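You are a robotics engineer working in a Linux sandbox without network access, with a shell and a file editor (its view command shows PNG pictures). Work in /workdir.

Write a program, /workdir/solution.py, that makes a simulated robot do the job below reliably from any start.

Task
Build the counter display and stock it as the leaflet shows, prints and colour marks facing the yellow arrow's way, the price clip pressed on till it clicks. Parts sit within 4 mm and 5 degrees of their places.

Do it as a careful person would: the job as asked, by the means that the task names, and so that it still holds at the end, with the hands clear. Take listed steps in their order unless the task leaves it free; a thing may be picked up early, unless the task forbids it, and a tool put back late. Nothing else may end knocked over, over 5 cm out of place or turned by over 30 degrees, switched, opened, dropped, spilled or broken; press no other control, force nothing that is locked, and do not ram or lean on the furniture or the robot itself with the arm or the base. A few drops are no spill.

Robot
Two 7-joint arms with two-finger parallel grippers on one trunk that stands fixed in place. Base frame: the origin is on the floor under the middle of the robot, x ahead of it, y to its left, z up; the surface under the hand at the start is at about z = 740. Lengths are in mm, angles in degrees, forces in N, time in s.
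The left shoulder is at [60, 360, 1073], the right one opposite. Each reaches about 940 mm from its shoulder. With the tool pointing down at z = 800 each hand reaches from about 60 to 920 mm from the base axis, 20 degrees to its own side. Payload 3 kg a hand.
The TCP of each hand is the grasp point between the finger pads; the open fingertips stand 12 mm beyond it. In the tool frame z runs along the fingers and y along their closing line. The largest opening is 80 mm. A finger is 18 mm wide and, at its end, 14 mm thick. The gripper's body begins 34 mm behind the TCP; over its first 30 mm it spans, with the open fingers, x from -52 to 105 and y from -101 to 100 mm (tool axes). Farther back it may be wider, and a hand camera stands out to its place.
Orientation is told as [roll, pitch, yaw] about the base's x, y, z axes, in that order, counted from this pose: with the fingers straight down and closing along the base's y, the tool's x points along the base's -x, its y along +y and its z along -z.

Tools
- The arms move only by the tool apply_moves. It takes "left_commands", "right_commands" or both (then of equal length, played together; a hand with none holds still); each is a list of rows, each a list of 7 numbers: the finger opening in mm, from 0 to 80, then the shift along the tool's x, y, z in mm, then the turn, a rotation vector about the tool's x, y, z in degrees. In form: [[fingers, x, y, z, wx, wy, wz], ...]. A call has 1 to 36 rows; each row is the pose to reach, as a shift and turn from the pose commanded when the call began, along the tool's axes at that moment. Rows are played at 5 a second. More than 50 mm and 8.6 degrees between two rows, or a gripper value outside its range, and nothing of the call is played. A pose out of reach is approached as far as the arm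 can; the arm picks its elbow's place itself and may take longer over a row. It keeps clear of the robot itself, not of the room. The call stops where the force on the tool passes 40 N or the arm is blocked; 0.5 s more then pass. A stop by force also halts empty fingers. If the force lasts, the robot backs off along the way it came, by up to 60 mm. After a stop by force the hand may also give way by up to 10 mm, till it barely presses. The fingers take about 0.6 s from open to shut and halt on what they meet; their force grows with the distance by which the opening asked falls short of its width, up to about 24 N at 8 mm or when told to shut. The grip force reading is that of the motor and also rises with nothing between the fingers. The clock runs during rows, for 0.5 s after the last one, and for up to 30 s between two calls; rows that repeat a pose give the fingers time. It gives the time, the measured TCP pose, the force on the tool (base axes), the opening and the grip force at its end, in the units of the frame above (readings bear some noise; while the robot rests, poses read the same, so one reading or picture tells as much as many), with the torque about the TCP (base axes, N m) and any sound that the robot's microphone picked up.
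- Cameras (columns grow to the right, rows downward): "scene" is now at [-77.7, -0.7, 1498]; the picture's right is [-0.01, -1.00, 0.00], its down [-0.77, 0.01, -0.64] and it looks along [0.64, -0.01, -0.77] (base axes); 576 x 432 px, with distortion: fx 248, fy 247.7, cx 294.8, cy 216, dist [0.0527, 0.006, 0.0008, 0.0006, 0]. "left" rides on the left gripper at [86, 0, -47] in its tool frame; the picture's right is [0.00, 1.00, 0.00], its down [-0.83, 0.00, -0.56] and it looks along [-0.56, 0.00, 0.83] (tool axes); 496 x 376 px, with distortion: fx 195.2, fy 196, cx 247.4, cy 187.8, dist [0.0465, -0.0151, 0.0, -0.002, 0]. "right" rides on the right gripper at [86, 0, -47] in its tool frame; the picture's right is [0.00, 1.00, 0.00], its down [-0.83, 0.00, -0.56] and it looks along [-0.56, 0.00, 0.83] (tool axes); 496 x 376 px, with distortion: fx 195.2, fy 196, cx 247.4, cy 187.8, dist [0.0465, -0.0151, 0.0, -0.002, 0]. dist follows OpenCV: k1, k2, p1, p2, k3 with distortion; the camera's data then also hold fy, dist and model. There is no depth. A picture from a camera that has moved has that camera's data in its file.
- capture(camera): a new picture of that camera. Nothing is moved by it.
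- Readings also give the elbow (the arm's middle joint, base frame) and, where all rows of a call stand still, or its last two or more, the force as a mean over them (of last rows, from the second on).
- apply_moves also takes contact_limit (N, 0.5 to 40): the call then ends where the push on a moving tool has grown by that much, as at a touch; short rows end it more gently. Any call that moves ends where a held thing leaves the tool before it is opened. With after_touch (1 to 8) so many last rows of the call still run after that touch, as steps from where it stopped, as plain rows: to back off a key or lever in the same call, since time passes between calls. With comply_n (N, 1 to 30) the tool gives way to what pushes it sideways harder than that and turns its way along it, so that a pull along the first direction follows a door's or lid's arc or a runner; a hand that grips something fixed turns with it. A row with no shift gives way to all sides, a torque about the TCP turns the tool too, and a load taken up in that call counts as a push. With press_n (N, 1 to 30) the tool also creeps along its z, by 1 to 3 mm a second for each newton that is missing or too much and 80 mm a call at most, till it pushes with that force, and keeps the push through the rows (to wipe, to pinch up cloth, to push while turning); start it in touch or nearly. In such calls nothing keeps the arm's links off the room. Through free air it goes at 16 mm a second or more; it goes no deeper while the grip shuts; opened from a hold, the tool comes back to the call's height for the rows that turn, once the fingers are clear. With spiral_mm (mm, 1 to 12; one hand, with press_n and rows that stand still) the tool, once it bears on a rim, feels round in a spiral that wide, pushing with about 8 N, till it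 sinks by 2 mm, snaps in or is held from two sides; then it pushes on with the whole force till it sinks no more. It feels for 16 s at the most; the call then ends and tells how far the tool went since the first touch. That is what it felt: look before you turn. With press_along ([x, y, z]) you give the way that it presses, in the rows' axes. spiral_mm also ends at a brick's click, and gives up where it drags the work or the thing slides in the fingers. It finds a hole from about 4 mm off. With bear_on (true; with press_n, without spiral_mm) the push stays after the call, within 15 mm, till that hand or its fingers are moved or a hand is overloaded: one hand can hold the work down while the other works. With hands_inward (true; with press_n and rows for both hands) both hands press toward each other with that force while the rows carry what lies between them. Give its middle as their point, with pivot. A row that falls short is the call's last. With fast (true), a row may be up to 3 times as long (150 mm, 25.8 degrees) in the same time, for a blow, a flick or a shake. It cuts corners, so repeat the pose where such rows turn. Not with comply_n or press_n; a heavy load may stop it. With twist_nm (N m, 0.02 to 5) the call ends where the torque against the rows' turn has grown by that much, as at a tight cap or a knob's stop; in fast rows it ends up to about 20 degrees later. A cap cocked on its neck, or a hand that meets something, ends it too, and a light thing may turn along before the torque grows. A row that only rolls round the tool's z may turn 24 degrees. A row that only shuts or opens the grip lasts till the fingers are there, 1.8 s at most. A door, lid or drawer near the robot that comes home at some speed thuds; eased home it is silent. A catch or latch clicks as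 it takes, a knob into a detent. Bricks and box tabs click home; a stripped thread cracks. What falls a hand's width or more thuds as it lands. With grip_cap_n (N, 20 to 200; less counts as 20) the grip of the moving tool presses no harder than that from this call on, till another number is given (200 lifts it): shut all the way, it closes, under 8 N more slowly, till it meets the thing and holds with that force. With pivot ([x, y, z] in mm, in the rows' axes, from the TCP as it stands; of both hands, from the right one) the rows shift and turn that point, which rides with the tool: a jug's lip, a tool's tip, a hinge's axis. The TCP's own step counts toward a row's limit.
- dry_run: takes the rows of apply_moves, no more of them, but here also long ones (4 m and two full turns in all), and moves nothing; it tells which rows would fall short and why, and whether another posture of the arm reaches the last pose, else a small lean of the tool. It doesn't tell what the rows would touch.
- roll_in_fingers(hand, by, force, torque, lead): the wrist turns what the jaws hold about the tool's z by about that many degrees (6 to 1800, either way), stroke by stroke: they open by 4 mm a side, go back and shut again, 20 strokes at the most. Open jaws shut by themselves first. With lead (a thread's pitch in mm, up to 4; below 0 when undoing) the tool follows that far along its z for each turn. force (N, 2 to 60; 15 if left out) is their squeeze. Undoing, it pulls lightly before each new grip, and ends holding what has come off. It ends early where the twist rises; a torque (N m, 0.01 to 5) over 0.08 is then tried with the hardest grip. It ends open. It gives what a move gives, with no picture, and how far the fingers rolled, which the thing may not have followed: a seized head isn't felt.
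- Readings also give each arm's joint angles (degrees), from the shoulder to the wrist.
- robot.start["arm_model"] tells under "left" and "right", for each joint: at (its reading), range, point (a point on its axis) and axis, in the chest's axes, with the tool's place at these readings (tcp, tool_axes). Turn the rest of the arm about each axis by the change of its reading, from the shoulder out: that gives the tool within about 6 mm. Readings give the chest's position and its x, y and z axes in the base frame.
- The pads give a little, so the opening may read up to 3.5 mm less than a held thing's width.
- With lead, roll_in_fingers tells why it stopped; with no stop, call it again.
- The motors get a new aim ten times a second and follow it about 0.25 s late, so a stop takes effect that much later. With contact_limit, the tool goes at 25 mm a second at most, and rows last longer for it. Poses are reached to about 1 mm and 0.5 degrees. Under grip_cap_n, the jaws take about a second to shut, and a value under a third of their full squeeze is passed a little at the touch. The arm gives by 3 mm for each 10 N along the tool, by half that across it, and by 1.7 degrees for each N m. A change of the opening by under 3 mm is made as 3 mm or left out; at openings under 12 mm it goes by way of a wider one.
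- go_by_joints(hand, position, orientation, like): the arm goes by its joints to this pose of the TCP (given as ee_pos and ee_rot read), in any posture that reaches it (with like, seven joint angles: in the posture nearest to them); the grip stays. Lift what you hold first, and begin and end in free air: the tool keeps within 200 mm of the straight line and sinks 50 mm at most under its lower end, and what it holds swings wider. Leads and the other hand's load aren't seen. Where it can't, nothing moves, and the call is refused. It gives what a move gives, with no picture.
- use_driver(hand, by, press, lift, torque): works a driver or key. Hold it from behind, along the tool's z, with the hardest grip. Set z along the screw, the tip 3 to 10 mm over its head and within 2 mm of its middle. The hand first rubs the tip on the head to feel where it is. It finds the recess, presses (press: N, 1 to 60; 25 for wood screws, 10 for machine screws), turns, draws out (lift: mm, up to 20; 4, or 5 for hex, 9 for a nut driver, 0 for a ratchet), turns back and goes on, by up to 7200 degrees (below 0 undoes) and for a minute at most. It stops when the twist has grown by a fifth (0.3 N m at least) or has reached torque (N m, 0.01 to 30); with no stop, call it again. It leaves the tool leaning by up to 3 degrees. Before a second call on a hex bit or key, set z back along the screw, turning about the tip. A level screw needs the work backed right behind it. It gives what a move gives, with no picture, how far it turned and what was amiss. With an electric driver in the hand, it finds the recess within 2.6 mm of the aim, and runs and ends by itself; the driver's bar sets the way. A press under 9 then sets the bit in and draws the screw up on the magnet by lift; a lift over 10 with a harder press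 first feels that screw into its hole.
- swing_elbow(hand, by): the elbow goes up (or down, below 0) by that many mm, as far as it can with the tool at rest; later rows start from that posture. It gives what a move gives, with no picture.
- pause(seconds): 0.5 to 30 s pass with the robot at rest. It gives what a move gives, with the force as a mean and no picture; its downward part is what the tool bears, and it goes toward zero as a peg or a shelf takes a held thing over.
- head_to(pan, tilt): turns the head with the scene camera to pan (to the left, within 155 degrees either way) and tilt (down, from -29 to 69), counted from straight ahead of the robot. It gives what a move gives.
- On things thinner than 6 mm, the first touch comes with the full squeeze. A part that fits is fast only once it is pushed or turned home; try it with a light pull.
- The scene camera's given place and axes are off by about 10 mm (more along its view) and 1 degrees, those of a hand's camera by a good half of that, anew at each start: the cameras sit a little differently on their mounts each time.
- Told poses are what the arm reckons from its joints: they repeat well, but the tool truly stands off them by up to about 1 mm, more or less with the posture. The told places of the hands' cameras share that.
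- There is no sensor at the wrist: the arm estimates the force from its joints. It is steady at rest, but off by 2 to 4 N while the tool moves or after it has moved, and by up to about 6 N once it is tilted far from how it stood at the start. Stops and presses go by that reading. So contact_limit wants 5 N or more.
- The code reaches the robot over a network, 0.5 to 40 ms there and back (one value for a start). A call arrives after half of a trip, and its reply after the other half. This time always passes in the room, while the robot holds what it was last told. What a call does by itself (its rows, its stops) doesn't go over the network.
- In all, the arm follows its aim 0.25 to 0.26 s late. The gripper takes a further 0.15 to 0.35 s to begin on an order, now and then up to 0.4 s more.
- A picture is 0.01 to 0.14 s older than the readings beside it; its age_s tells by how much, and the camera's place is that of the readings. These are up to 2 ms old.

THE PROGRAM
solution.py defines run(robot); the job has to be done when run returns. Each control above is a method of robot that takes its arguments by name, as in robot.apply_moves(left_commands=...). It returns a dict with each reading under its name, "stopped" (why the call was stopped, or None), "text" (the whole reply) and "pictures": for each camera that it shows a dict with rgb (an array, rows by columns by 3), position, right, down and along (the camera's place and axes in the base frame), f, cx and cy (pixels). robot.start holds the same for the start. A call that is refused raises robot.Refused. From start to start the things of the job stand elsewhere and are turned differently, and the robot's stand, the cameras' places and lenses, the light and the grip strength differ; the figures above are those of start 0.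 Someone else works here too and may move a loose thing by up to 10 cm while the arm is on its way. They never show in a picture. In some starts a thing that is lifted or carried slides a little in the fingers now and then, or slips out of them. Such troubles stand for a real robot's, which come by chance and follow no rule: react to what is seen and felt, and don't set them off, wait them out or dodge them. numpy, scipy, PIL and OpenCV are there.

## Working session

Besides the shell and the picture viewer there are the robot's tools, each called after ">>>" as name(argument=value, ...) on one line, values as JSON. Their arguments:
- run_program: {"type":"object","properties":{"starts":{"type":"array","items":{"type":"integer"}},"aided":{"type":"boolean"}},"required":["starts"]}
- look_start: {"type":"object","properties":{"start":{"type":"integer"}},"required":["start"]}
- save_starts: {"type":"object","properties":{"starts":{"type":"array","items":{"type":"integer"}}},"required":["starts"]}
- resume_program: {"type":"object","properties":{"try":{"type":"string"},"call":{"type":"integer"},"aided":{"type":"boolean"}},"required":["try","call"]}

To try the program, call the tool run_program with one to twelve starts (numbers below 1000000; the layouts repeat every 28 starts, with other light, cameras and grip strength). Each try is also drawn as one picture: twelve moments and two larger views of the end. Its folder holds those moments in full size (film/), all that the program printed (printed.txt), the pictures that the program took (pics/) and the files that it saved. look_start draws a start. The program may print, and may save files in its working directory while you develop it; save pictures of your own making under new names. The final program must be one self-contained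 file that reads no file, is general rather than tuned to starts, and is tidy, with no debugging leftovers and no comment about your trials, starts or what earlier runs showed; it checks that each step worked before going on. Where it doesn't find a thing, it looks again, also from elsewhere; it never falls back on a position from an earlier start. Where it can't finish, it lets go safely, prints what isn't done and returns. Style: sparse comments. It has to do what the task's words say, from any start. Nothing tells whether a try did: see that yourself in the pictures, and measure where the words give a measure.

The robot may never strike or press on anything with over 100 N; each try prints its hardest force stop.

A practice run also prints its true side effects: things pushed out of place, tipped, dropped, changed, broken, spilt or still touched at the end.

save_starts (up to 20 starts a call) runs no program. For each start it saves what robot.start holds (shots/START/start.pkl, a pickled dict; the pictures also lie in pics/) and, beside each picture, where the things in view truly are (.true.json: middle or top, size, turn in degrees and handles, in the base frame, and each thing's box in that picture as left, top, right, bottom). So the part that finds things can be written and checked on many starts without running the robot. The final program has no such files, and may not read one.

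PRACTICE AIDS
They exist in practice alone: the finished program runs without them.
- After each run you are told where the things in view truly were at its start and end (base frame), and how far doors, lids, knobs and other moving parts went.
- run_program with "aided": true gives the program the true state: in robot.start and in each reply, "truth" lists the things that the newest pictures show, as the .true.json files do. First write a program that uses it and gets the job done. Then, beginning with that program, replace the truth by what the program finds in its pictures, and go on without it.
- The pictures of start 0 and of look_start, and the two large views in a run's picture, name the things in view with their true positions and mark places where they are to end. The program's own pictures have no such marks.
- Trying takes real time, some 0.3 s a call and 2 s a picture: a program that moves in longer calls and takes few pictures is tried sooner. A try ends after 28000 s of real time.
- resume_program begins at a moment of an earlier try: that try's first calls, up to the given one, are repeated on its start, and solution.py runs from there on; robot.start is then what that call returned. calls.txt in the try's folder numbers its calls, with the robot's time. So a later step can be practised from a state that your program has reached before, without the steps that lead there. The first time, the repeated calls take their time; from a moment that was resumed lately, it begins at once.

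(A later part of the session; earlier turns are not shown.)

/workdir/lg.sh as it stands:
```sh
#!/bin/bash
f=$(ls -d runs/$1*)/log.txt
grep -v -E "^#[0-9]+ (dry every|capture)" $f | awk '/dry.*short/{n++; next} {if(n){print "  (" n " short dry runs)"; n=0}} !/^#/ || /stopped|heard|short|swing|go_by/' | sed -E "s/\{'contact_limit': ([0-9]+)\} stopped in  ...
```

>>> run_program(starts=[264,265,266,267,268,269,270,271,272,273,274,275])

```text
start 264: the program ran to its end; ended at 1099 s after 689 calls; force stops 0; side effects: none; picture: runs/066_start264/film.png
truly, at the start (base frame, mm): display base middle [527.0, 39.0, 758.0], turned -91.0 degrees; stepped wing middle [500.0, 410.0, 849.0], turned -101.0 degrees; stepped wing middle [493.0, 375.0, 849.0], turned -101.0 degrees; back brace middle [480.0, 307.0, 777.0], turned -11.0 degrees; header card middle [486.0, 341.0, 799.0], turned -11.0 degrees; round topper middle [391.0, 267.0, 785.0], turned -11.0 degrees; lip balm tier middle [562.0, -260.0, 762.0], turned -90.0 degrees; lip balm carton middle [368.0, -260.0, 785.0], turned -90.0 degrees; lip balm carton middle [368.0, -148.0, 785.0], turned -90.0 degrees; lip balm carton middle [345.0, -434.0, 776.0], turned 162.0 degrees; serum tier middle [628.0, -260.0, 762.0], turned -90.0 degrees; serum bottle middle [368.0, -316.0, 788.0], turned -90.0 degrees; serum bottle middle [426.0, -293.0, 788.0], turned -90.0 degrees; serum bottle middle [415.0, -433.0, 779.0], turned -116.0 degrees; cream tier middle [496.0, -260.0, 762.0], turned -90.0 degrees; cream carton middle [476.0, -464.0, 753.0], turned -6.0 degrees
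truly, at the end (base frame, mm): display base middle [529.0, 37.0, 758.0], turned -92.0 degrees; stepped wing middle [536.0, -75.0, 844.0], turned -93.0 degrees; stepped wing middle [545.0, 147.0, 844.0], turned -93.0 degrees; back brace middle [623.0, 32.0, 812.0], turned -92.0 degrees; header card middle [603.0, 33.0, 942.0], turned -92.0 degrees; round topper middle [601.0, -40.0, 990.0], turned -92.0 degrees; lip balm tier middle [471.0, 40.0, 793.0], turned -92.0 degrees; lip balm carton middle [473.0, 105.0, 822.0], turned -92.0 degrees; lip balm carton middle [471.0, 39.0, 822.0], turned -92.0 degrees; lip balm carton middle [468.0, -27.0, 822.0], turned -92.0 degrees; serum tier middle [521.0, 36.0, 829.0], turned -92.0 degrees; serum bottle middle [524.0, 102.0, 861.0], turned 98.0 degrees; serum bottle middle [521.0, 36.0, 861.0], turned 94.0 degrees; serum bottle middle [518.0, -30.0, 861.0], turned 97.0 degrees; cream tier middle [569.0, 35.0, 865.0], turned -92.0 degrees; cream carton middle [572.0, 100.0, 900.0], turned -92.0 degrees
Looking again, as the lip balm tier is not where it was.

start 265: the program ran to its end; ended at 1111 s after 664 calls; force stops 0; side effects: none; picture: runs/066_start265/film.png
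truly, at the start (base frame, mm): display base middle [531.0, 8.0, 758.0], turned -78.0 degrees; stepped wing middle [551.0, 391.0, 849.0], turned -102.0 degrees; stepped wing middle [543.0, 357.0, 849.0], turned -102.0 degrees; back brace middle [528.0, 288.0, 777.0], turned -12.0 degrees; header card middle [536.0, 322.0, 799.0], turned -12.0 degrees; round topper middle [439.0, 251.0, 785.0], turned -12.0 degrees; lip balm tier middle [598.0, -291.0, 762.0], turned -89.0 degrees; lip balm carton middle [404.0, -295.0, 785.0], turned -89.0 degrees; lip balm carton middle [402.0, -183.0, 785.0], turned -89.0 degrees; lip balm carton middle [477.0, -469.0, 776.0], turned 39.0 degrees; serum tier middle [664.0, -290.0, 762.0], turned -89.0 degrees; serum bottle middle [405.0, -351.0, 788.0], turned -89.0 degrees; serum bottle middle [463.0, -327.0, 788.0], turned -89.0 degrees; serum bottle middle [403.0, -239.0, 788.0], turned -89.0 degrees; cream tier middle [532.0, -293.0, 762.0], turned -89.0 degrees; cream carton middle [601.0, -487.0, 782.0], turned 174.0 degrees
truly, at the end (base frame, mm): display base middle [532.0, 9.0, 758.0], turned -78.0 degrees; stepped wing middle [567.0, -97.0, 844.0], turned -78.0 degrees; stepped wing middle [522.0, 121.0, 844.0], turned -78.0 degrees; back brace middle [626.0, 28.0, 812.0], turned -78.0 degrees; header card middle [606.0, 25.0, 942.0], turned -78.0 degrees; round topper middle [621.0, -48.0, 990.0], turned -79.0 degrees; lip balm tier middle [476.0, -2.0, 793.0], turned -78.0 degrees; lip balm carton middle [463.0, 63.0, 822.0], turned -78.0 degrees; lip balm carton middle [476.0, -2.0, 822.0], turned -78.0 degrees; lip balm carton middle [490.0, -65.0, 822.0], turned -78.0 degrees; serum tier middle [525.0,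 9.0, 829.0], turned -78.0 degrees; serum bottle middle [511.0, 73.0, 861.0], turned 105.0 degrees; serum bottle middle [525.0, 9.0, 861.0], turned 119.0 degrees; serum bottle middle [538.0, -55.0, 861.0], turned 94.0 degrees; cream tier middle [573.0, 19.0, 865.0], turned -78.0 degrees; cream carton middle [560.0, 84.0, 900.0], turned -78.0 degrees
Looking again, as the clip could not be reached by the fingers.
Looking again, as the cream tier is not where it was.

start 266: the program ran to its end; ended at 1126 s after 666 calls; force stops 0; side effects: none; picture: runs/066_start266/film.png
truly, at the start (base frame, mm): display base middle [387.0, 79.0, 758.0], turned -180.0 degrees; stepped wing middle [455.0, 466.0, 849.0], turned -93.0 degrees; stepped wing middle [452.0, 431.0, 849.0], turned -93.0 degrees; back brace middle [448.0, 361.0, 777.0], turned -3.0 degrees; header card middle [450.0, 396.0, 799.0], turned -3.0 degrees; round topper middle [364.0, 311.0, 785.0], turned -3.0 degrees; lip balm tier middle [512.0, -210.0, 762.0], turned -90.0 degrees; lip balm carton middle [318.0, -210.0, 785.0], turned -90.0 degrees; lip balm carton middle [318.0, -98.0, 785.0], turned -90.0 degrees; lip balm carton middle [432.0, -380.0, 776.0], turned 111.0 degrees; serum tier middle [578.0, -210.0, 762.0], turned -90.0 degrees; serum bottle middle [318.0, -266.0, 788.0], turned -90.0 degrees; serum bottle middle [376.0, -243.0, 788.0], turned -90.0 degrees; serum bottle middle [321.0, -409.0, 754.0], turned -180.0 degrees; cream tier middle [446.0, -210.0, 762.0], turned -90.0 degrees; cream carton middle [376.0, -309.0, 791.0], turned -90.0 degrees
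truly, at the end (base frame, mm): display base middle [387.0, 78.0, 758.0], turned -180.0 degrees; stepped wing middle [275.0, 66.0, 844.0], turned -180.0 degrees; stepped wing middle [498.0, 68.0, 844.0], turned -180.0 degrees; back brace middle [388.0, -16.0, 812.0], turned -180.0 degrees; header card middle [387.0, 3.0, 942.0], turned -180.0 degrees; round topper middle [311.0, 3.0, 990.0], turned -180.0 degrees; lip balm tier middle [387.0, 136.0, 793.0], turned -180.0 degrees; lip balm carton middle [453.0, 136.0, 822.0], turned 180.0 degrees; lip balm carton middle [387.0, 135.0, 822.0], turned -180.0 degrees; lip balm carton middle [320.0, 136.0, 822.0], turned -179.0 degrees; serum tier middle [386.0, 87.0, 829.0], turned -179.0 degrees; serum bottle middle [452.0, 88.0, 861.0], turned -71.0 degrees; serum bottle middle [387.0, 87.0, 861.0], turned 2.0 degrees; serum bottle middle [320.0, 87.0, 861.0], turned -127.0 degrees; cream tier middle [388.0, 37.0, 865.0], turned -180.0 degrees; cream carton middle [453.0, 38.0, 900.0], turned -179.0 degrees

start 267: the program ran to its end; ended at 1457 s after 868 calls; force stops 0; side effects: none; picture: runs/066_start267/film.png
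truly, at the start (base frame, mm): display base middle [411.0, 61.0, 758.0], turned -1.0 degrees; stepped wing middle [433.0, 422.0, 849.0], turned -104.0 degrees; stepped wing middle [425.0, 390.0, 849.0], turned -104.0 degrees; back brace middle [407.0, 322.0, 777.0], turned -14.0 degrees; header card middle [416.0, 356.0, 799.0], turned -14.0 degrees; round topper middle [316.0, 288.0, 785.0], turned -14.0 degrees; lip balm tier middle [486.0, -255.0, 762.0], turned -91.0 degrees; lip balm carton middle [292.0, -252.0, 785.0], turned -91.0 degrees; lip balm carton middle [230.0, -244.0, 776.0], turned -83.0 degrees; lip balm carton middle [290.0, -364.0, 785.0], turned -91.0 degrees; serum tier middle [552.0, -257.0, 762.0], turned -91.0 degrees; serum bottle middle [291.0, -308.0, 788.0], turned -91.0 degrees; serum bottle middle [349.0, -286.0, 788.0], turned -91.0 degrees; serum bottle middle [293.0, -196.0, 788.0], turned -91.0 degrees; cream tier middle [420.0, -254.0, 762.0], turned -91.0 degrees; cream carton middle [268.0, -439.0, 782.0], turned -135.0 degrees
truly, at the end (base frame, mm): display base middle [412.0, 63.0, 758.0], turned 0.0 degrees; stepped wing middle [523.0, 75.0, 844.0], turned 0.0 degrees; stepped wing middle [301.0, 76.0, 844.0], turned 0.0 degrees; back brace middle [413.0, 158.0, 812.0], turned 0.0 degrees; header card middle [412.0, 138.0, 942.0], turned 0.0 degrees; round topper middle [488.0, 138.0, 990.0], turned 0.0 degrees; lip balm tier middle [412.0, 6.0, 793.0], turned 0.0 degrees; lip balm carton middle [347.0, 6.0, 822.0], turned -1.0 degrees; lip balm carton middle [413.0, 6.0, 822.0], turned 0.0 degrees; lip balm carton middle [479.0, 6.0, 822.0], turned 0.0 degrees; serum tier middle [413.0, 55.0, 829.0], turned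 0.0 degrees; serum bottle middle [347.0, 55.0, 861.0], turned 173.0 degrees; serum bottle middle [413.0, 54.0, 861.0], turned 164.0 degrees; serum bottle middle [479.0, 54.0, 861.0], turned -63.0 degrees; cream tier middle [413.0, 105.0, 865.0], turned 0.0 degrees; cream carton middle [346.0, 106.0, 900.0], turned 0.0 degrees
Looking again, as the cream tier is not where it was.
Looking again, as the pink cream has left the fingers.
Looking again, as the pink cream has left the fingers.
Looking again, as the green lip balm has left the fingers.

start 268: the program ran to its end; ended at 1271 s after 738 calls; force stops 0; side effects: none; picture: runs/066_start268/film.png
truly, at the start (base frame, mm): display base middle [500.0, 40.0, 758.0], turned -90.0 degrees; stepped wing middle [495.0, 399.0, 849.0], turned -87.0 degrees; stepped wing middle [497.0, 363.0, 849.0], turned -87.0 degrees; back brace middle [500.0, 293.0, 777.0], turned 3.0 degrees; header card middle [498.0, 328.0, 799.0], turned 3.0 degrees; round topper middle [423.0, 234.0, 785.0], turned 3.0 degrees; lip balm tier middle [550.0, -253.0, 762.0], turned -92.0 degrees; lip balm carton middle [356.0, -245.0, 785.0], turned -92.0 degrees; lip balm carton middle [361.0, -133.0, 785.0], turned -92.0 degrees; lip balm carton middle [454.0, -454.0, 751.0], turned -170.0 degrees; serum tier middle [616.0, -256.0, 762.0], turned -92.0 degrees; serum bottle middle [354.0, -301.0, 788.0], turned -92.0 degrees; serum bottle middle [413.0, -280.0, 788.0], turned -92.0 degrees; serum bottle middle [358.0, -189.0, 788.0], turned -92.0 degrees; cream tier middle [484.0, -250.0, 762.0], turned -92.0 degrees; cream carton middle [358.0, -438.0, 782.0], turned 31.0 degrees
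truly, at the end (base frame, mm): display base middle [505.0, 42.0, 758.0], turned -89.0 degrees; stepped wing middle [520.0, -68.0, 844.0], turned -89.0 degrees; stepped wing middle [516.0, 154.0, 844.0], turned -89.0 degrees; back brace middle [600.0, 45.0, 812.0], turned -89.0 degrees; header card middle [581.0, 43.0, 942.0], turned -89.0 degrees; round topper middle [582.0, -32.0, 990.0], turned -88.0 degrees; lip balm tier middle [450.0, 42.0, 793.0], turned -89.0 degrees; lip balm carton middle [448.0, 109.0, 822.0], turned -89.0 degrees; lip balm carton middle [449.0, 42.0, 822.0], turned -89.0 degrees; lip balm carton middle [452.0, -24.0, 822.0], turned -89.0 degrees; serum tier middle [498.0, 42.0, 829.0], turned -89.0 degrees; serum bottle middle [497.0, 108.0, 861.0], turned 83.0 degrees; serum bottle middle [499.0, 42.0, 861.0], turned 90.0 degrees; serum bottle middle [499.0, -24.0, 861.0], turned 87.0 degrees; cream tier middle [547.0, 43.0, 865.0], turned -89.0 degrees; cream carton middle [547.0, 108.0, 900.0], turned -89.0 degrees
Looking again, as the clip is not where it was.
Looking again, as the lip balm tier is not where it was.

start 269: the program ran to its end; ended at 1143 s after 673 calls; force stops 0; side effects: none; picture: runs/066_start269/film.png
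truly, at the start (base frame, mm): display base middle [513.0, 35.0, 758.0], turned -88.0 degrees; stepped wing middle [474.0, 386.0, 849.0], turned -85.0 degrees; stepped wing middle [477.0, 350.0, 849.0], turned -85.0 degrees; back brace middle [482.0, 280.0, 777.0], turned 5.0 degrees; header card middle [479.0, 315.0, 799.0], turned 5.0 degrees; round topper middle [407.0, 219.0, 785.0], turned 5.0 degrees; lip balm tier middle [562.0, -248.0, 762.0], turned -89.0 degrees; lip balm carton middle [368.0, -252.0, 785.0], turned -89.0 degrees; lip balm carton middle [366.0, -140.0, 785.0], turned -89.0 degrees; lip balm carton middle [354.0, -428.0, 776.0], turned 91.0 degrees; serum tier middle [628.0, -247.0, 762.0], turned -89.0 degrees; serum bottle middle [369.0, -308.0, 788.0], turned -89.0 degrees; serum bottle middle [427.0, -284.0, 788.0], turned -89.0 degrees; serum bottle middle [367.0, -196.0, 788.0], turned -89.0 degrees; cream tier middle [496.0, -250.0, 762.0], turned -89.0 degrees; cream carton middle [426.0, -431.0, 782.0], turned 9.0 degrees
truly, at the end (base frame, mm): display base middle [516.0, 35.0, 758.0], turned -88.0 degrees; stepped wing middle [531.0, -76.0, 844.0], turned -88.0 degrees; stepped wing middle [526.0, 147.0, 844.0], turned -88.0 degrees; back brace middle [612.0, 38.0, 812.0], turned -89.0 degrees; header card middle [591.0, 37.0, 942.0], turned -89.0 degrees; round topper middle [593.0, -38.0, 990.0], turned -88.0 degrees; lip balm tier middle [461.0, 33.0, 793.0], turned -89.0 degrees; lip balm carton middle [460.0, 98.0, 822.0], turned -89.0 degrees; lip balm carton middle [461.0, 33.0, 822.0], turned -88.0 degrees; lip balm carton middle [462.0, -33.0, 822.0], turned -88.0 degrees; serum tier middle [509.0, 34.0, 829.0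], turned -89.0 degrees; serum bottle middle [508.0, 100.0, 861.0], turned 88.0 degrees; serum bottle middle [509.0, 34.0, 861.0], turned 108.0 degrees; serum bottle middle [511.0, -32.0, 861.0], turned 95.0 degrees; cream tier middle [558.0, 35.0, 865.0], turned -89.0 degrees; cream carton middle [556.0, 102.0, 900.0], turned -89.0 degrees

start 270: the program ran to its end; ended at 1196 s after 698 calls; force stops 0; side effects: none; picture: runs/066_start270/film.png
truly, at the start (base frame, mm): display base middle [463.0, -4.0, 758.0], turned -2.0 degrees; stepped wing middle [453.0, 360.0, 849.0], turned -93.0 degrees; stepped wing middle [451.0, 325.0, 849.0], turned -93.0 degrees; back brace middle [446.0, 255.0, 777.0], turned -3.0 degrees; header card middle [448.0, 290.0, 799.0], turned -3.0 degrees; round topper middle [363.0, 205.0, 785.0], turned -3.0 degrees; lip balm tier middle [532.0, -310.0, 762.0], turned -90.0 degrees; lip balm carton middle [338.0, -310.0, 785.0], turned -90.0 degrees; lip balm carton middle [338.0, -198.0, 785.0], turned -90.0 degrees; lip balm carton middle [277.0, -285.0, 776.0], turned -30.0 degrees; serum tier middle [598.0, -310.0, 762.0], turned -90.0 degrees; serum bottle middle [338.0, -366.0, 788.0], turned -90.0 degrees; serum bottle middle [396.0, -343.0, 788.0], turned -90.0 degrees; serum bottle middle [338.0, -254.0, 788.0], turned -90.0 degrees; cream tier middle [466.0, -310.0, 762.0], turned -90.0 degrees; cream carton middle [395.0, -531.0, 753.0], turned -180.0 degrees
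truly, at the end (base frame, mm): display base middle [463.0, -3.0, 758.0], turned -2.0 degrees; stepped wing middle [574.0, 6.0, 844.0], turned -2.0 degrees; stepped wing middle [352.0, 14.0, 844.0], turned -2.0 degrees; back brace middle [466.0, 93.0, 812.0], turned -2.0 degrees; header card middle [466.0, 72.0, 942.0], turned -2.0 degrees; round topper middle [541.0, 69.0, 990.0], turned -2.0 degrees; lip balm tier middle [462.0, -59.0, 793.0], turned -2.0 degrees; lip balm carton middle [396.0, -58.0, 822.0], turned -2.0 degrees; lip balm carton middle [462.0, -59.0, 822.0], turned -2.0 degrees; lip balm carton middle [528.0, -60.0, 822.0], turned -2.0 degrees; serum tier middle [463.0, -10.0, 829.0], turned -2.0 degrees; serum bottle middle [398.0, -8.0, 861.0], turned -175.0 degrees; serum bottle middle [464.0, -11.0, 861.0], turned -147.0 degrees; serum bottle middle [530.0, -12.0, 861.0], turned -172.0 degrees; cream tier middle [464.0, 40.0, 865.0], turned -2.0 degrees; cream carton middle [398.0, 43.0, 900.0], turned -2.0 degrees

start 271: the program ran to its end; ended at 1041 s after 647 calls; force stops 0; side effects: none; picture: runs/066_start271/film.png
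truly, at the start (base frame, mm): display base middle [465.0, 137.0, 758.0], turned -87.0 degrees; stepped wing middle [515.0, 534.0, 849.0], turned -102.0 degrees; stepped wing middle [508.0, 500.0, 849.0], turned -102.0 degrees; back brace middle [493.0, 431.0, 777.0], turned -12.0 degrees; header card middle [500.0, 466.0, 799.0], turned -12.0 degrees; round topper middle [403.0, 393.0, 785.0], turned -12.0 degrees; lip balm tier middle [562.0, -160.0, 762.0], turned -90.0 degrees; lip balm carton middle [368.0, -160.0, 785.0], turned -90.0 degrees; lip balm carton middle [368.0, -48.0, 785.0], turned -90.0 degrees; lip balm carton middle [359.0, -336.0, 776.0], turned 92.0 degrees; serum tier middle [628.0, -160.0, 762.0], turned -90.0 degrees; serum bottle middle [368.0, -216.0, 788.0], turned -90.0 degrees; serum bottle middle [426.0, -193.0, 788.0], turned -90.0 degrees; serum bottle middle [368.0, -104.0, 788.0], turned -90.0 degrees; cream tier middle [496.0, -160.0, 762.0], turned -90.0 degrees; cream carton middle [452.0, -380.0, 758.0], turned -116.0 degrees
truly, at the end (base frame, mm): display base middle [467.0, 137.0, 758.0], turned -86.0 degrees; stepped wing middle [487.0, 27.0, 844.0], turned -86.0 degrees; stepped wing middle [473.0, 249.0, 844.0], turned -86.0 degrees; back brace middle [563.0, 143.0, 812.0], turned -87.0 degrees; header card middle [543.0, 141.0, 942.0], turned -87.0 degrees; round topper middle [547.0, 65.0, 990.0], turned -87.0 degrees; lip balm tier middle [411.0, 133.0, 793.0], turned -87.0 degrees; lip balm carton middle [407.0, 199.0, 822.0], turned -87.0 degrees; lip balm carton middle [410.0, 133.0, 822.0], turned -86.0 degrees; lip balm carton middle [415.0, 68.0, 822.0], turned -86.0 degrees; serum tier middle [461.0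, 136.0, 829.0], turned -87.0 degrees; serum bottle middle [458.0, 201.0, 861.0], turned -155.0 degrees; serum bottle middle [460.0, 136.0, 861.0], turned 101.0 degrees; serum bottle middle [466.0, 70.0, 861.0], turned 26.0 degrees; cream tier middle [509.0, 139.0, 865.0], turned -87.0 degrees; cream carton middle [505.0, 204.0, 900.0], turned -87.0 degrees

start 272: the program ran to its end; ended at 1420 s after 895 calls; force stops 0; side effects: none; picture: runs/066_start272/film.png
truly, at the start (base frame, mm): display base middle [423.0, 30.0, 758.0], turned -92.0 degrees; stepped wing middle [419.0, 392.0, 849.0], turned -93.0 degrees; stepped wing middle [416.0, 355.0, 849.0], turned -93.0 degrees; back brace middle [412.0, 286.0, 777.0], turned -3.0 degrees; header card middle [414.0, 321.0, 799.0], turned -3.0 degrees; round topper middle [329.0, 236.0, 785.0], turned -3.0 degrees; lip balm tier middle [462.0, -260.0, 762.0], turned -90.0 degrees; lip balm carton middle [268.0, -260.0, 785.0], turned -90.0 degrees; lip balm carton middle [268.0, -148.0, 785.0], turned -90.0 degrees; lip balm carton middle [235.0, -471.0, 751.0], turned -2.0 degrees; serum tier middle [528.0, -260.0, 762.0], turned -90.0 degrees; serum bottle middle [268.0, -316.0, 788.0], turned -90.0 degrees; serum bottle middle [326.0, -293.0, 788.0], turned -90.0 degrees; serum bottle middle [268.0, -204.0, 788.0], turned -90.0 degrees; cream tier middle [396.0, -260.0, 762.0], turned -90.0 degrees; cream carton middle [328.0, -428.0, 782.0], turned 27.0 degrees
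truly, at the end (base frame, mm): display base middle [427.0, 30.0, 758.0], turned -92.0 degrees; stepped wing middle [435.0, -82.0, 844.0], turned -93.0 degrees; stepped wing middle [445.0, 141.0, 844.0], turned -93.0 degrees; back brace middle [523.0, 26.0, 812.0], turned -93.0 degrees; header card middle [503.0, 27.0, 942.0], turned -92.0 degrees; round topper middle [500.0, -47.0, 990.0], turned -92.0 degrees; lip balm tier middle [371.0, 32.0, 793.0], turned -93.0 degrees; lip balm carton middle [374.0, 98.0, 822.0], turned -93.0 degrees; lip balm carton middle [370.0, 32.0, 822.0], turned -93.0 degrees; lip balm carton middle [367.0, -35.0, 822.0], turned -93.0 degrees; serum tier middle [420.0, 31.0, 829.0], turned -92.0 degrees; serum bottle middle [422.0, 97.0, 861.0], turned 112.0 degrees; serum bottle middle [420.0, 31.0, 861.0], turned 108.0 degrees; serum bottle middle [418.0, -35.0, 861.0], turned -151.0 degrees; cream tier middle [470.0, 29.0, 865.0], turned -93.0 degrees; cream carton middle [474.0, 94.0, 900.0], turned -93.0 degrees
Looking again, as the pink lip balm is not where it was.
Trying again, as there is no way to take the yellow lip balm.
Trying again, as there is no way to take the yellow lip balm.

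start 273: the program ran to its end; ended at 1108 s after 672 calls; force stops 0; side effects: none; picture: runs/066_start273/film.png
truly, at the start (base frame, mm): display base middle [423.0, 92.0, 758.0], turned -91.0 degrees; stepped wing middle [451.0, 448.0, 849.0], turned -94.0 degrees; stepped wing middle [448.0, 413.0, 849.0], turned -94.0 degrees; back brace middle [443.0, 343.0, 777.0], turned -4.0 degrees; header card middle [445.0, 378.0, 799.0], turned -4.0 degrees; round topper middle [360.0, 293.0, 785.0], turned -4.0 degrees; lip balm tier middle [515.0, -193.0, 762.0], turned -89.0 degrees; lip balm carton middle [321.0, -195.0, 785.0], turned -89.0 degrees; lip balm carton middle [320.0, -83.0, 785.0], turned -89.0 degrees; lip balm carton middle [395.0, -377.0, 776.0], turned 7.0 degrees; serum tier middle [581.0, -192.0, 762.0], turned -89.0 degrees; serum bottle middle [322.0, -251.0, 788.0], turned -89.0 degrees; serum bottle middle [379.0, -227.0, 788.0], turned -89.0 degrees; serum bottle middle [320.0, -139.0, 788.0], turned -89.0 degrees; cream tier middle [449.0, -194.0, 762.0], turned -89.0 degrees; cream carton middle [475.0, -380.0, 782.0], turned -9.0 degrees
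truly, at the end (base frame, mm): display base middle [425.0, 89.0, 758.0], turned -91.0 degrees; stepped wing middle [435.0, -22.0, 844.0], turned -91.0 degrees; stepped wing middle [439.0, 201.0, 844.0], turned -91.0 degrees; back brace middle [520.0, 89.0, 812.0], turned -91.0 degrees; header card middle [500.0, 88.0, 942.0], turned -91.0 degrees; round topper middle [499.0, 13.0, 990.0], turned -91.0 degrees; lip balm tier middle [368.0, 91.0, 793.0], turned -91.0 degrees; lip balm carton middle [370.0, 157.0, 822.0], turned -91.0 degrees; lip balm carton middle [368.0, 91.0, 822.0], turned -91.0 degrees; lip balm carton middle [367.0, 26.0, 822.0], turned -91.0 degrees; serum tier middle [418.0, 89.0, 829.0], turned -91.0 degrees; serum bottle middle [418.0, 155.0, 861.0], turned -163.0 degrees; serum bottle middle [418.0, 90.0, 861.0], turned 97.0 degrees; serum bottle middle [417.0, 23.0, 861.0], turned 174.0 degrees; cream tier middle [467.0, 90.0, 865.0], turned -91.0 degrees; cream carton middle [468.0, 156.0, 900.0], turned -91.0 degrees

start 274: the program ran to its end; ended at 1111 s after 697 calls; force stops 0; side effects: none; picture: runs/066_start274/film.png
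truly, at the start (base frame, mm): display base middle [544.0, 182.0, 758.0], turned -3.0 degrees; stepped wing middle [602.0, 525.0, 849.0], turned -92.0 degrees; stepped wing middle [600.0, 490.0, 849.0], turned -92.0 degrees; back brace middle [597.0, 420.0, 777.0], turned -2.0 degrees; header card middle [598.0, 455.0, 799.0], turned -2.0 degrees; round topper middle [515.0, 368.0, 785.0], turned -2.0 degrees; lip balm tier middle [662.0, -160.0, 762.0], turned -90.0 degrees; lip balm carton middle [468.0, -160.0, 785.0], turned -90.0 degrees; lip balm carton middle [468.0, -48.0, 785.0], turned -90.0 degrees; lip balm carton middle [497.0, -326.0, 776.0], turned -113.0 degrees; serum tier middle [728.0, -160.0, 762.0], turned -90.0 degrees; serum bottle middle [468.0, -216.0, 788.0], turned -90.0 degrees; serum bottle middle [526.0, -193.0, 788.0], turned -90.0 degrees; serum bottle middle [468.0, -104.0, 788.0], turned -90.0 degrees; cream tier middle [596.0, -160.0, 762.0], turned -90.0 degrees; cream carton middle [526.0, -259.0, 791.0], turned -90.0 degrees
truly, at the end (base frame, mm): display base middle [546.0, 183.0, 758.0], turned -4.0 degrees; stepped wing middle [658.0, 186.0, 844.0], turned -4.0 degrees; stepped wing middle [436.0, 203.0, 844.0], turned -4.0 degrees; back brace middle [552.0, 277.0, 812.0], turned -4.0 degrees; header card middle [551.0, 258.0, 942.0], turned -4.0 degrees; round topper middle [626.0, 252.0, 990.0], turned -4.0 degrees; lip balm tier middle [542.0, 127.0, 793.0], turned -4.0 degrees; lip balm carton middle [476.0, 131.0, 822.0], turned -4.0 degrees; lip balm carton middle [543.0, 126.0, 822.0], turned -4.0 degrees; lip balm carton middle [608.0, 122.0, 822.0], turned -4.0 degrees; serum tier middle [546.0, 175.0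, 829.0], turned -5.0 degrees; serum bottle middle [481.0, 180.0, 861.0], turned -146.0 degrees; serum bottle middle [547.0, 175.0, 861.0], turned -178.0 degrees; serum bottle middle [612.0, 169.0, 861.0], turned -85.0 degrees; cream tier middle [549.0, 224.0, 865.0], turned -5.0 degrees; cream carton middle [483.0, 229.0, 900.0], turned -5.0 degrees
Looking again, as the serum tier is not where it was.

start 275: the program ran to its end; ended at 1108 s after 632 calls; force stops 0; side effects: none; picture: runs/066_start275/film.png
truly, at the start (base frame, mm): display base middle [435.0, 102.0, 758.0], turned -169.0 degrees; stepped wing middle [368.0, 463.0, 849.0], turned -87.0 degrees; stepped wing middle [370.0, 430.0, 849.0], turned -87.0 degrees; back brace middle [373.0, 359.0, 777.0], turned 3.0 degrees; header card middle [371.0, 394.0, 799.0], turned 3.0 degrees; round topper middle [296.0, 300.0, 785.0], turned 3.0 degrees; lip balm tier middle [462.0, -205.0, 762.0], turned -92.0 degrees; lip balm carton middle [268.0, -198.0, 785.0], turned -92.0 degrees; lip balm carton middle [272.0, -86.0, 785.0], turned -92.0 degrees; lip balm carton middle [416.0, -389.0, 776.0], turned -132.0 degrees; serum tier middle [528.0, -207.0, 762.0], turned -92.0 degrees; serum bottle middle [267.0, -254.0, 788.0], turned -92.0 degrees; serum bottle middle [323.0, -294.0, 788.0], turned 16.0 degrees; serum bottle middle [270.0, -142.0, 788.0], turned -92.0 degrees; cream tier middle [396.0, -203.0, 762.0], turned -92.0 degrees; cream carton middle [280.0, -386.0, 782.0], turned -64.0 degrees
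truly, at the end (base frame, mm): display base middle [436.0, 100.0, 758.0], turned -169.0 degrees; stepped wing middle [329.0, 67.0, 844.0], turned -169.0 degrees; stepped wing middle [547.0, 111.0, 844.0], turned -169.0 degrees; back brace middle [454.0, 7.0, 812.0], turned -169.0 degrees; header card middle [450.0, 27.0, 942.0], turned -169.0 degrees; round topper middle [377.0, 12.0, 990.0], turned -169.0 degrees; lip balm tier middle [425.0, 157.0, 793.0], turned -169.0 degrees; lip balm carton middle [490.0, 169.0, 822.0], turned -168.0 degrees; lip balm carton middle [425.0, 157.0, 822.0], turned -169.0 degrees; lip balm carton middle [360.0, 144.0, 822.0], turned -169.0 degrees; serum tier middle [434.0, 108.0, 829.0], turned -169.0 degrees; serum bottle middle [499.0, 122.0, 861.0], turned -44.0 degrees; serum bottle middle [435.0, 108.0, 861.0], turned 117.0 degrees; serum bottle middle [370.0, 95.0, 861.0], turned -56.0 degrees; cream tier middle [444.0, 60.0, 865.0], turned -169.0 degrees; cream carton middle [509.0, 73.0, 900.0], turned -168.0 degrees
```

```bash
cd /workdir; grep -h "NOTE inspect\|FAIL" runs/066_*/log.txt | sort | uniq -c; ./lg.sh 066_start272 170 | sed -n '/== step 15/,/== step 16/p' | grep -v "held still\|cross\|sight" | head -70; grep -n "serum" src/b_models.py
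```

```text
     12 NOTE inspect []
== step 15 yellow lip balm call 583
 (1 short dry runs)
 search yellow lip balm [(470, 0.58), (469, 0.58), (462, 0.57), (461, 0.57)]
 found yellow lip balm 470 0.74 0.58 (236.9 -434.7 750.9 | 0.0 -90.0 88.3) 
 turns yellow lip balm [540, 540, 540, 540]
 (1 short dry runs)
 search yellow lip balm [(1793, 0.63), (1787, 0.63), (1539, 0.58), (1536, 0.58)]
 found yellow lip balm 1794 0.59 0.63 (236.5 -434.9 750.9 | -1.9 0.0 90.0) 
 turns yellow lip balm [1995, 1921, 1907, 1830]
 (62 short dry runs)
 TROUBLE there is no way to take the yellow lip balm
 (1 short dry runs)
 search yellow lip balm [(690, 0.61), (687, 0.61), (686, 0.58), (682, 0.61)]
 tumbled yellow lip balm [(827, 0.7), (819, 0.7), (819, 0.7), (813, 0.7)]
 found yellow lip balm 690 0.73 0.61 (234.6 -507.1 750.9 | 178.3 0.0 90.0) 
 turns yellow lip balm [665, 665, 664, 664]
 search yellow lip balm [(2479, 0.79), (2476, 0.78), (2475, 0.78), (2474, 0.78)]
 tumbled yellow lip balm [(2265, 0.79), (2251, 0.79), (2246, 0.79), (2236, 0.78)]
 found yellow lip balm 2479 0.79 0.79 (236.8 -435.0 750.9 | -1.7 0.0 90.0) 
 turns yellow lip balm [2100, 2100, 2100, 2100]
 search yellow lip balm [(2913, 0.73), (2913, 0.73), (2899, 0.73), (2886, 0.73)]
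 tumbled yellow lip balm [(2908, 0.73), (2906, 0.73), (2892, 0.73), (2891, 0.73)]
 found yellow lip balm 2914 0.79 0.73 (236.8 -434.9 750.9 | -1.7 0.0 90.0) 
 turns yellow lip balm [2651, 2651, 2636, 2626]
 (1 short dry runs)
 search yellow lip balm [(4552, 0.7), (4516, 0.7), (4169, 0.67), (4165, 0.67)]
 tumbled yellow lip balm [(4548, 0.7), (4546, 0.7), (4168, 0.67), (4165, 0.67)]
 found yellow lip balm 4552 0.68 0.70 (236.7 -435.1 750.9 | -1.7 0.0 90.0) 
 turns yellow lip balm [4397, 4322, 4307, 4237]
 (62 short dry runs)
 TROUBLE there is no way to take the yellow lip balm
 (1 short dry runs)
 search yellow lip balm [(695, 0.61), (691, 0.61), (690, 0.61), (687, 0.61)]
 tumbled yellow lip balm [(826, 0.7), (825, 0.71), (824, 0.71), (816, 0.7)]
 found yellow lip balm 696 0.73 0.61 (236.6 -435.3 750.9 | 0.0 -90.0 88.1) 
 turns yellow lip balm [680, 680, 679, 679]
#755 go_by r t1168 n0 [430.3, -569.9, 1139.5] [-0.1, -0.1, 0.1] w 79.8 F [-1.3, -2.5, -1.0] {'hand': 'right'} 
 search yellow lip balm [(2444, 0.79), (2440, 0.78), (2438, 0.79), (2433, 0.78)]
 tumbled yellow lip balm [(2254, 0.78), (2225, 0.79), (2220, 0.79), (2215, 0.78)]
 found yellow lip balm 2444 0.79 0.79 (236.7 -435.0 750.9 | -1.7 0.0 90.0) 
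 turns yellow lip balm [2066, 2066, 2065, 2065]
 search yellow lip balm [(3234, 0.72), (3229, 0.72), (3226, 0.72), (3225, 0.72)]
 tumbled yellow lip balm [(3248, 0.72), (3247, 0.72), (3225, 0.72), (3224, 0.72)]
 found yellow lip balm 3234 0.57 0.72 (236.8 -435.3 750.9 | -1.9 0.0 90.0) 
 turns yellow lip balm [2918, 2916, 2916, 2914]
 search yellow lip balm [(4907, 0.7), (4882, 0.7), (4322, 0.65), (4291, 0.64)]
 tumbled yellow lip balm [(4946, 0.7), (4938, 0.7), (4348, 0.65), (4348, 0.65)]
 found yellow lip balm 4908 0.57 0.70 (236.7 -435.3 750.9 | -1.6 0.0 90.0) 
 turns yellow lip balm [4695, 4624, 4624, 4573]
 search yellow lip balm [(5214, 0.69), (5210, 0.68), (4653, 0.64), (4625, 0.64)]
 tumbled yellow lip balm [(5248, 0.69), (5244, 0.69), (4658, 0.64), (4657, 0.64)]
 found yellow lip balm 5214 0.57 0.69 (236.7 -435.3 750.9 | -1.7 0.0 90.0) 
 turns yellow lip balm [5004, 4921, 4820, 4724]
#771 go_by r t1215 n0 [430.2, -570.3, 1140.2] [-0.1, 0.1, 0.2] w 79.8 F [-0.4, -1.1, -0.8] {'hand': 'right'} 
 plan yellow lip balm right 12.9 (0.0 6.0 32.8 | -90.0 -48.0 0.0) of 8
 recheck yellow lip balm 0.68 [ 0.4 0. -0.3 0. 0. 0. ]
 taker sees [ 0.1 0. 0.2 -0. 0. 0. ] (np.float64(0.7287346006823665), 34)
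 lowered yellow lip balm left 0.4
 sits yellow lip balm [0.7 0.4 0.7 0.6 0.1 0.1]
 placed yellow lip balm 0.52/60
 sits yellow lip balm [0.6 0.5 1.3 1. 0.2 0.2]
== step 16 header call 812
8:STEPS = {'lip balm': (-68.5, 36.0), 'serum': (-19.5, 72.0), 'cream': (29.5, 108.0)}
9:SIZES = {'cream': (36.0, 26.0, 84.0), 'serum': (28.0, 28.0, 78.0), 'lip balm': (22.0, 22.0, 72.0)}
76:        parts += [decal(circle(x, 0, u) if kind == 'serum' else rectangle(x - u, x + u, -v, v), 2, h, 'hollow'),
98:    return bottle_shape(colour) if kind == 'serum' else carton_shape(kind, colour)
```

View /workdir/runs/066_start272/film.png

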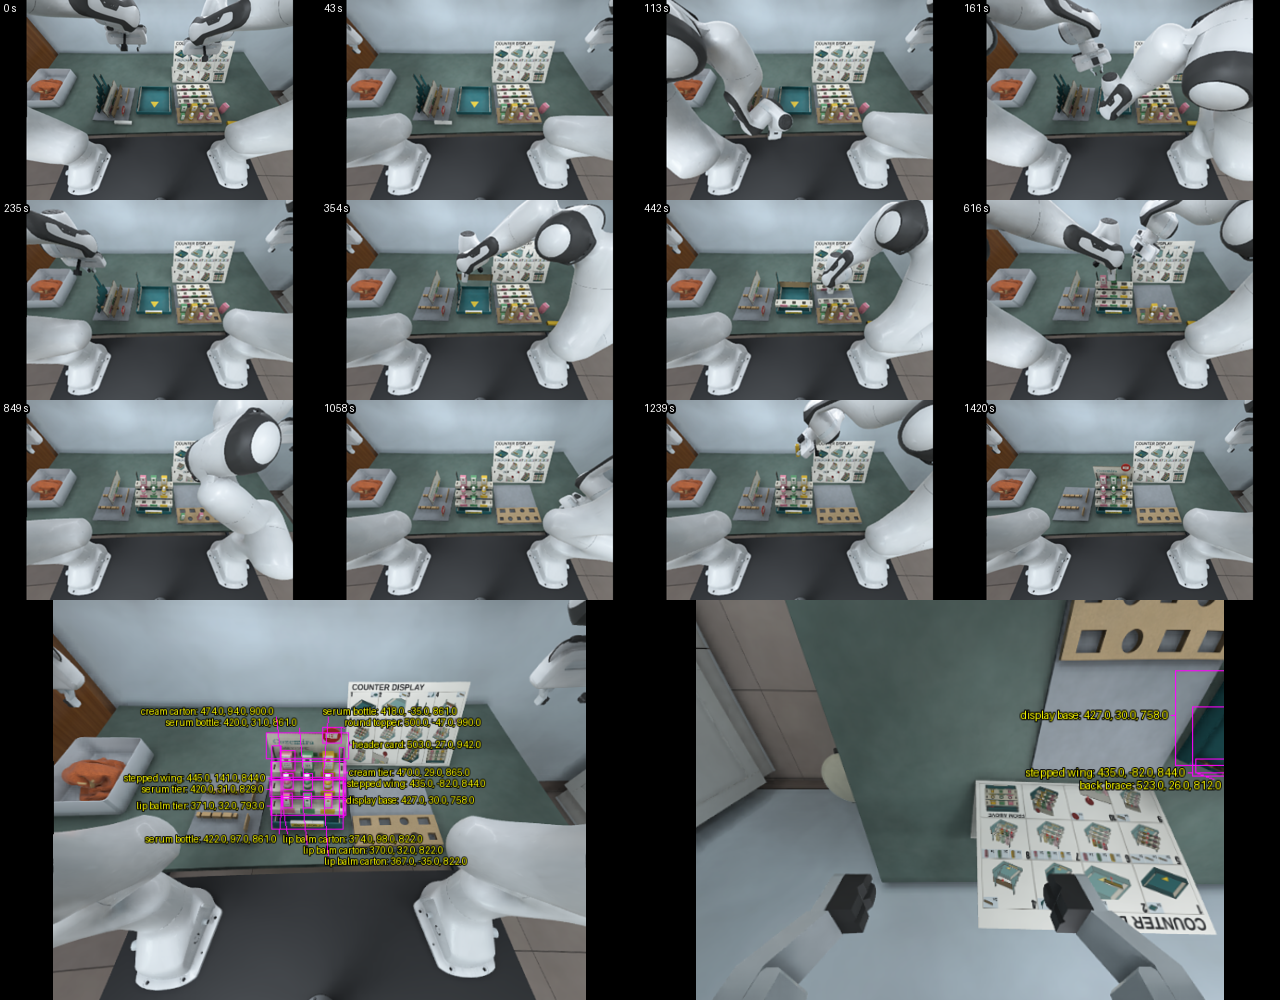

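```bash
cd /workdir && sed -n '/== step 15/,/== step 16/p' runs/066_start272/log.txt | grep -E "^#" | cut -c1-330 | awk 'NR<=22 || /go_by|apply/' | head -60; cat devrun.py | head -60
```

```text
#584 dry right hand would fall short: row 1, 2, 3 (row 1: joint 4 at its end (1 is at the shoulder); short by 20.0 mm and 7.0 degrees; another posture of the a
#585 dry every row is in reach
#586 apply r t1020 n36 [238.6, -473.9, 980.6] [-44.8, 24.0, 0.2] w 79.8 F [-2.0, 0.1, -1.4]  
#587 apply r t1021 n1 [238.6, -474.0, 980.6] [-44.8, 24.0, 0.2] w 79.8 F [-2.0, 0.2, -1.5]  
#588 capture right -> p118
#589 dry right hand would fall short: row 2, 3, 4 (row 2: joint 2, 4 at its end (1 is at the shoulder); short by 36.0 mm and 33.0 degrees; another posture of t
#590 dry every row is in reach
#591 apply r t1029 n32 [260.5, -521.2, 985.7] [99.8, -33.9, 0.0] w 79.8 F [-1.2, -0.4, 0.0]  
#592 apply r t1031 n9 [246.3, -512.1, 813.3] [104.7, -36.2, 0.2] w 79.8 F [0.2, 0.0, -0.9]  
#593 capture right -> p119
#594 dry every row is in reach
#595 apply l t1036 n15 [429.3, 570.5, 1139.6] [0.0, -0.2, 0.1] w 35.9 F [0.6, -0.4, -1.0]  
#596 dry right hand would fall short: row 2, 3 (row 2: joint 4 at its end (1 is at the shoulder); short by 14.0 mm and 53.0 degrees; another posture of the arm
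#597 dry right hand would fall short: row 2, 3 (row 2: joint 4 at its end (1 is at the shoulder); short by 14.0 mm and 53.0 degrees; another posture of the arm
#598 dry right hand would fall short: row 2, 3 (row 2: joint 4 at its end (1 is at the shoulder); short by 14.0 mm and 53.0 degrees; another posture of the arm
#599 dry right hand would fall short: row 2, 3 (row 2: joint 4 at its end (1 is at the shoulder); short by 14.0 mm and 53.0 degrees; another posture of the arm
#600 dry right hand would fall short: row 1, 2, 3, 6 (row 1: joint 4 at its end (1 is at the shoulder); short by 3.0 mm and 4.0 degrees; another posture of the
#601 dry right hand would fall short: row 1, 2, 3, 6 (row 1: joint 4 at its end (1 is at the shoulder); short by 3.0 mm and 4.0 degrees; another posture of the
#602 dry right hand would fall short: row 2, 3 (row 2: joint 4 at its end (1 is at the shoulder); short by 14.0 mm and 53.0 degrees; another posture of the arm
#603 dry right hand would fall short: row 2, 3 (row 2: joint 4 at its end (1 is at the shoulder); short by 14.0 mm and 53.0 degrees; another posture of the arm
#604 dry right hand would fall short: row 2, 3 (row 2: joint 4 at its end (1 is at the shoulder); short by 14.0 mm and 53.0 degrees; another posture of the arm
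#605 dry right hand would fall short: row 2, 3 (row 2: joint 4 at its end (1 is at the shoulder); short by 14.0 mm and 53.0 degrees; another posture of the arm
#660 apply r t1075 n33 [234.2, -471.9, 1057.2] [-37.4, 15.8, -0.2] w 79.8 F [-1.0, -0.6, -0.6]  
#661 apply r t1077 n9 [232.7, -465.5, 1052.8] [-60.1, 23.9, 0.0] w 79.8 F [-1.2, 0.6, 0.3]  
#664 apply r t1080 n10 [229.8, -470.7, 1053.2] [-0.1, 24.0, -0.1] w 79.8 F [-1.2, -0.8, -1.6]  
#667 apply r t1085 n10 [342.9, -521.9, 937.8] [-60.1, 24.0, 0.1] w 79.8 F [-1.0, 1.8, 0.5]  
#670 apply r t1088 n12 [349.1, -506.1, 937.5] [15.1, 24.0, 0.3] w 79.8 F [0.4, 0.3, -0.6]  
#673 apply r t1095 n10 [239.4, -474.1, 980.7] [-44.7, 23.9, 0.1] w 79.8 F [-1.6, 1.0, -1.6]  
#677 apply r t1107 n31 [309.6, -542.3, 985.7] [98.0, -27.9, 0.1] w 79.8 F [-1.0, 0.4, -1.4]  
#678 apply r t1110 n12 [256.9, -507.4, 814.6] [119.8, -36.3, 0.1] w 79.8 F [-1.1, -0.3, -1.9]  
#744 apply r t1151 n33 [237.1, -473.5, 1058.4] [-25.4, 12.3, -0.1] w 79.8 F [0.1, -1.5, -0.6]  
#745 apply r t1154 n11 [232.5, -465.8, 1053.1] [-59.9, 23.9, 0.2] w 79.8 F [-1.8, -0.3, -1.4]  
#748 apply r t1157 n10 [229.3, -471.2, 1053.3] [0.2, 24.1, 0.1] w 79.8 F [0.6, -2.2, -1.0]  
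#751 apply r t1162 n10 [342.6, -522.0, 938.0] [-59.9, 23.9, -0.1] w 79.8 F [-0.7, 0.4, -0.6]  
#754 apply r t1165 n12 [429.7, -570.6, 1140.1] [0.0, -0.1, 0.1] w 79.8 F [-1.2, -0.1, -1.1]  
#755 go_by r t1168 n0 [430.3, -569.9, 1139.5] [-0.1, -0.1, 0.1] w 79.8 F [-1.3, -2.5, -1.0] {'hand': 'right'} 
#757 apply r t1170 n8 [348.2, -506.4, 938.7] [15.1, 24.1, -0.2] w 79.8 F [-0.6, 0.9, 0.4]  
#760 apply r t1180 n24 [310.1, -453.4, 853.3] [161.4, -21.1, -0.4] w 79.8 F [-0.7, 0.1, 0.1]  
#761 apply r t1182 n10 [297.1, -435.5, 825.3] [-150.1, -36.1, 0.0] w 79.8 F [-2.0, -0.7, -2.2]  
#764 apply r t1190 n14 [257.5, -508.1, 814.7] [119.9, -36.0, 0.0] w 79.8 F [-0.3, 0.1, -0.5]  
#767 apply r t1200 n10 [136.7, -641.9, 870.7] [60.1, -35.9, -0.2] w 79.8 F [-0.3, -0.1, -1.7]  
#770 apply r t1210 n14 [430.1, -570.1, 1139.7] [0.0, 0.2, 0.2] w 79.8 F [-0.7, 0.1, -2.0]  
#771 go_by r t1215 n0 [430.2, -570.3, 1140.2] [-0.1, 0.1, 0.2] w 79.8 F [-0.4, -1.1, -0.8] {'hand': 'right'} 
#773 apply r t1217 n2 [430.2, -570.3, 1140.1] [0.0, 0.1, 0.2] w 33.0 F [-0.3, -1.1, -0.7] {'grip_cap_n': 200} 
#775 apply r t1221 n19 [235.6, -469.2, 806.1] [-91.4, 41.8, 0.2] w 33.0 F [-0.9, 1.2, -0.9]  
#777 apply r t1222 n1 [236.2, -467.5, 783.6] [-91.4, 41.9, 0.2] w 33.0 F [-1.0, 0.5, -0.2]  
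#778 apply r t1226 n17 [236.5, -467.6, 756.7] [-91.4, 41.8, 0.1] w 33.0 F [-0.8, 0.5, -2.4] {'contact_limit': 8} 
#779 apply r t1227 n2 [236.3, -467.7, 757.5] [-91.4, 41.8, 0.1] w 21.1 F [-0.5, 0.4, -2.4]  
#780 apply r t1228 n4 [236.7, -468.0, 771.2] [-91.4, 41.8, 0.1] w 21.1 F [-1.8, 1.2, -2.5] {'contact_limit': 20} 
#782 apply r t1236 n35 [501.2, -114.4, 1048.3] [46.8, -23.8, 0.1] w 21.1 F [-0.4, -0.3, -1.7]  
#783 apply r t1239 n13 [581.2, -5.2, 1043.5] [89.9, -44.2, 0.0] w 21.1 F [-0.6, -0.6, -1.0]  
#784 apply r t1240 n2 [581.2, -5.2, 1043.4] [89.9, -44.1, 0.0] w 21.3 F [-0.6, -0.6, -0.8] {'grip_cap_n': 20} 
#785 apply l t1241 n2 [429.0, 570.1, 1139.8] [0.1, -0.2, 0.0] w 35.9 F [-0.9, -0.9, 0.7] {'grip_cap_n': 20} 
#787 apply l t1247 n26 [581.2, 37.3, 1107.3] [89.8, 44.2, -0.3] w 35.9 F [-0.2, 1.1, -0.7]  
#790 apply l t1248 n1 [580.7, 26.4, 1096.7] [89.7, 44.2, -0.3] w 35.9 F [0.3, 1.9, 3.3]  
#791 apply l t1251 n8 [580.9, 9.7, 1079.1] [89.8, 44.2, -0.3] w 35.9 F [-0.1, -0.4, 3.2] {'contact_limit': 6} 
#792 apply l t1252 n2 [581.4, 9.6, 1078.3] [89.8, 44.2, -0.3] w 21.3 F [-0.5, 2.7, 1.0]  
#793 apply r t1254 n2 [581.3, -5.3, 1043.5] [89.9, -44.2, -0.1] w 33.3 F [-1.8, 2.6, -0.8]  
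#794 apply l t1255 n2 [581.5, 9.4, 1078.2] [89.8, 44.2, -0.3] w 21.1 F [-0.3, 2.2, 0.9] {'grip_cap_n': 200} 
#795 apply r t1257 n5 [581.7, -40.3, 1079.4] [89.8, -44.2, -0.1] w 33.3 F [-1.3, 0.4, -0.6]  


# ---- dev wrapper
import warnings; warnings.filterwarnings('ignore','Gimbal')
import pickle as _pk, time as _tm
np.set_printoptions(precision=1,suppress=True,linewidth=200)
_LOG=open('log.txt','a')
def log(*a): print(*a,file=_LOG,flush=True)
def pstr(P):
    r=Rotation.from_matrix(P[:3,:3]).as_euler('xyz',degrees=True)
    return '(%.1f %.1f %.1f | %.1f %.1f %.1f)'%(*P[:3,3],r[2],r[1],r[0])
class Spy:
    def __init__(s,r): s.r=r; s.start=r.start; s.Refused=r.Refused; s.n=0; s.last=r.start; s.np=0
    def fill(s):
        s.start=dict(s.start,pictures={h:s.r.capture(camera=h)['pictures'][h] for h in('left','right')}); return s
    def __getattr__(s,name):
        f=getattr(s.r,name)
        def g(**kw):
            t=_tm.time(); o=f(**kw); s.n+=1
            if name=='capture':
                p=dict(o['pictures'][kw['camera']]); p['rgb']=np.array(p['rgb']); p['cam']=kw['camera']; p['truth']=o.get('truth')
                p['read']={k:v for k,v in s.last.items() if k not in('pictures','text','truth')}
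                _pk.dump(p,open('p%03d.pkl'%s.np,'wb')); log('#%d capture %s -> p%03d'%(s.n,kw['camera'],s.np)); s.np+=1
            elif name=='dry_run': log('#%d dry'%s.n,o['text'][:150].replace('\n',' '))
            else:
                s.last=o; h=kw.get('hand') or ('left' if 'left_commands' in kw else 'right')
                snd=[l for l in o['text'].split('\n') if l.startswith('heard')]
                log('#%d %s %s t%.0f n%d'%(s.n,name[:5],h[0],o['time'],len(kw.get(h+'_commands',[]))),o[h+'_ee_pos'],o[h+'_ee_rot'][::-1],'w',o[h+'_grip_width'],'F',o[h+'_wrist_force'],{k:v for k,v in kw.items() if 'commands' not in k and k not in('position','orientation','like')} or '',(o['stopped'] or '')[:STOPLEN],*snd)
            return o
        return g
STOPLEN=90
```

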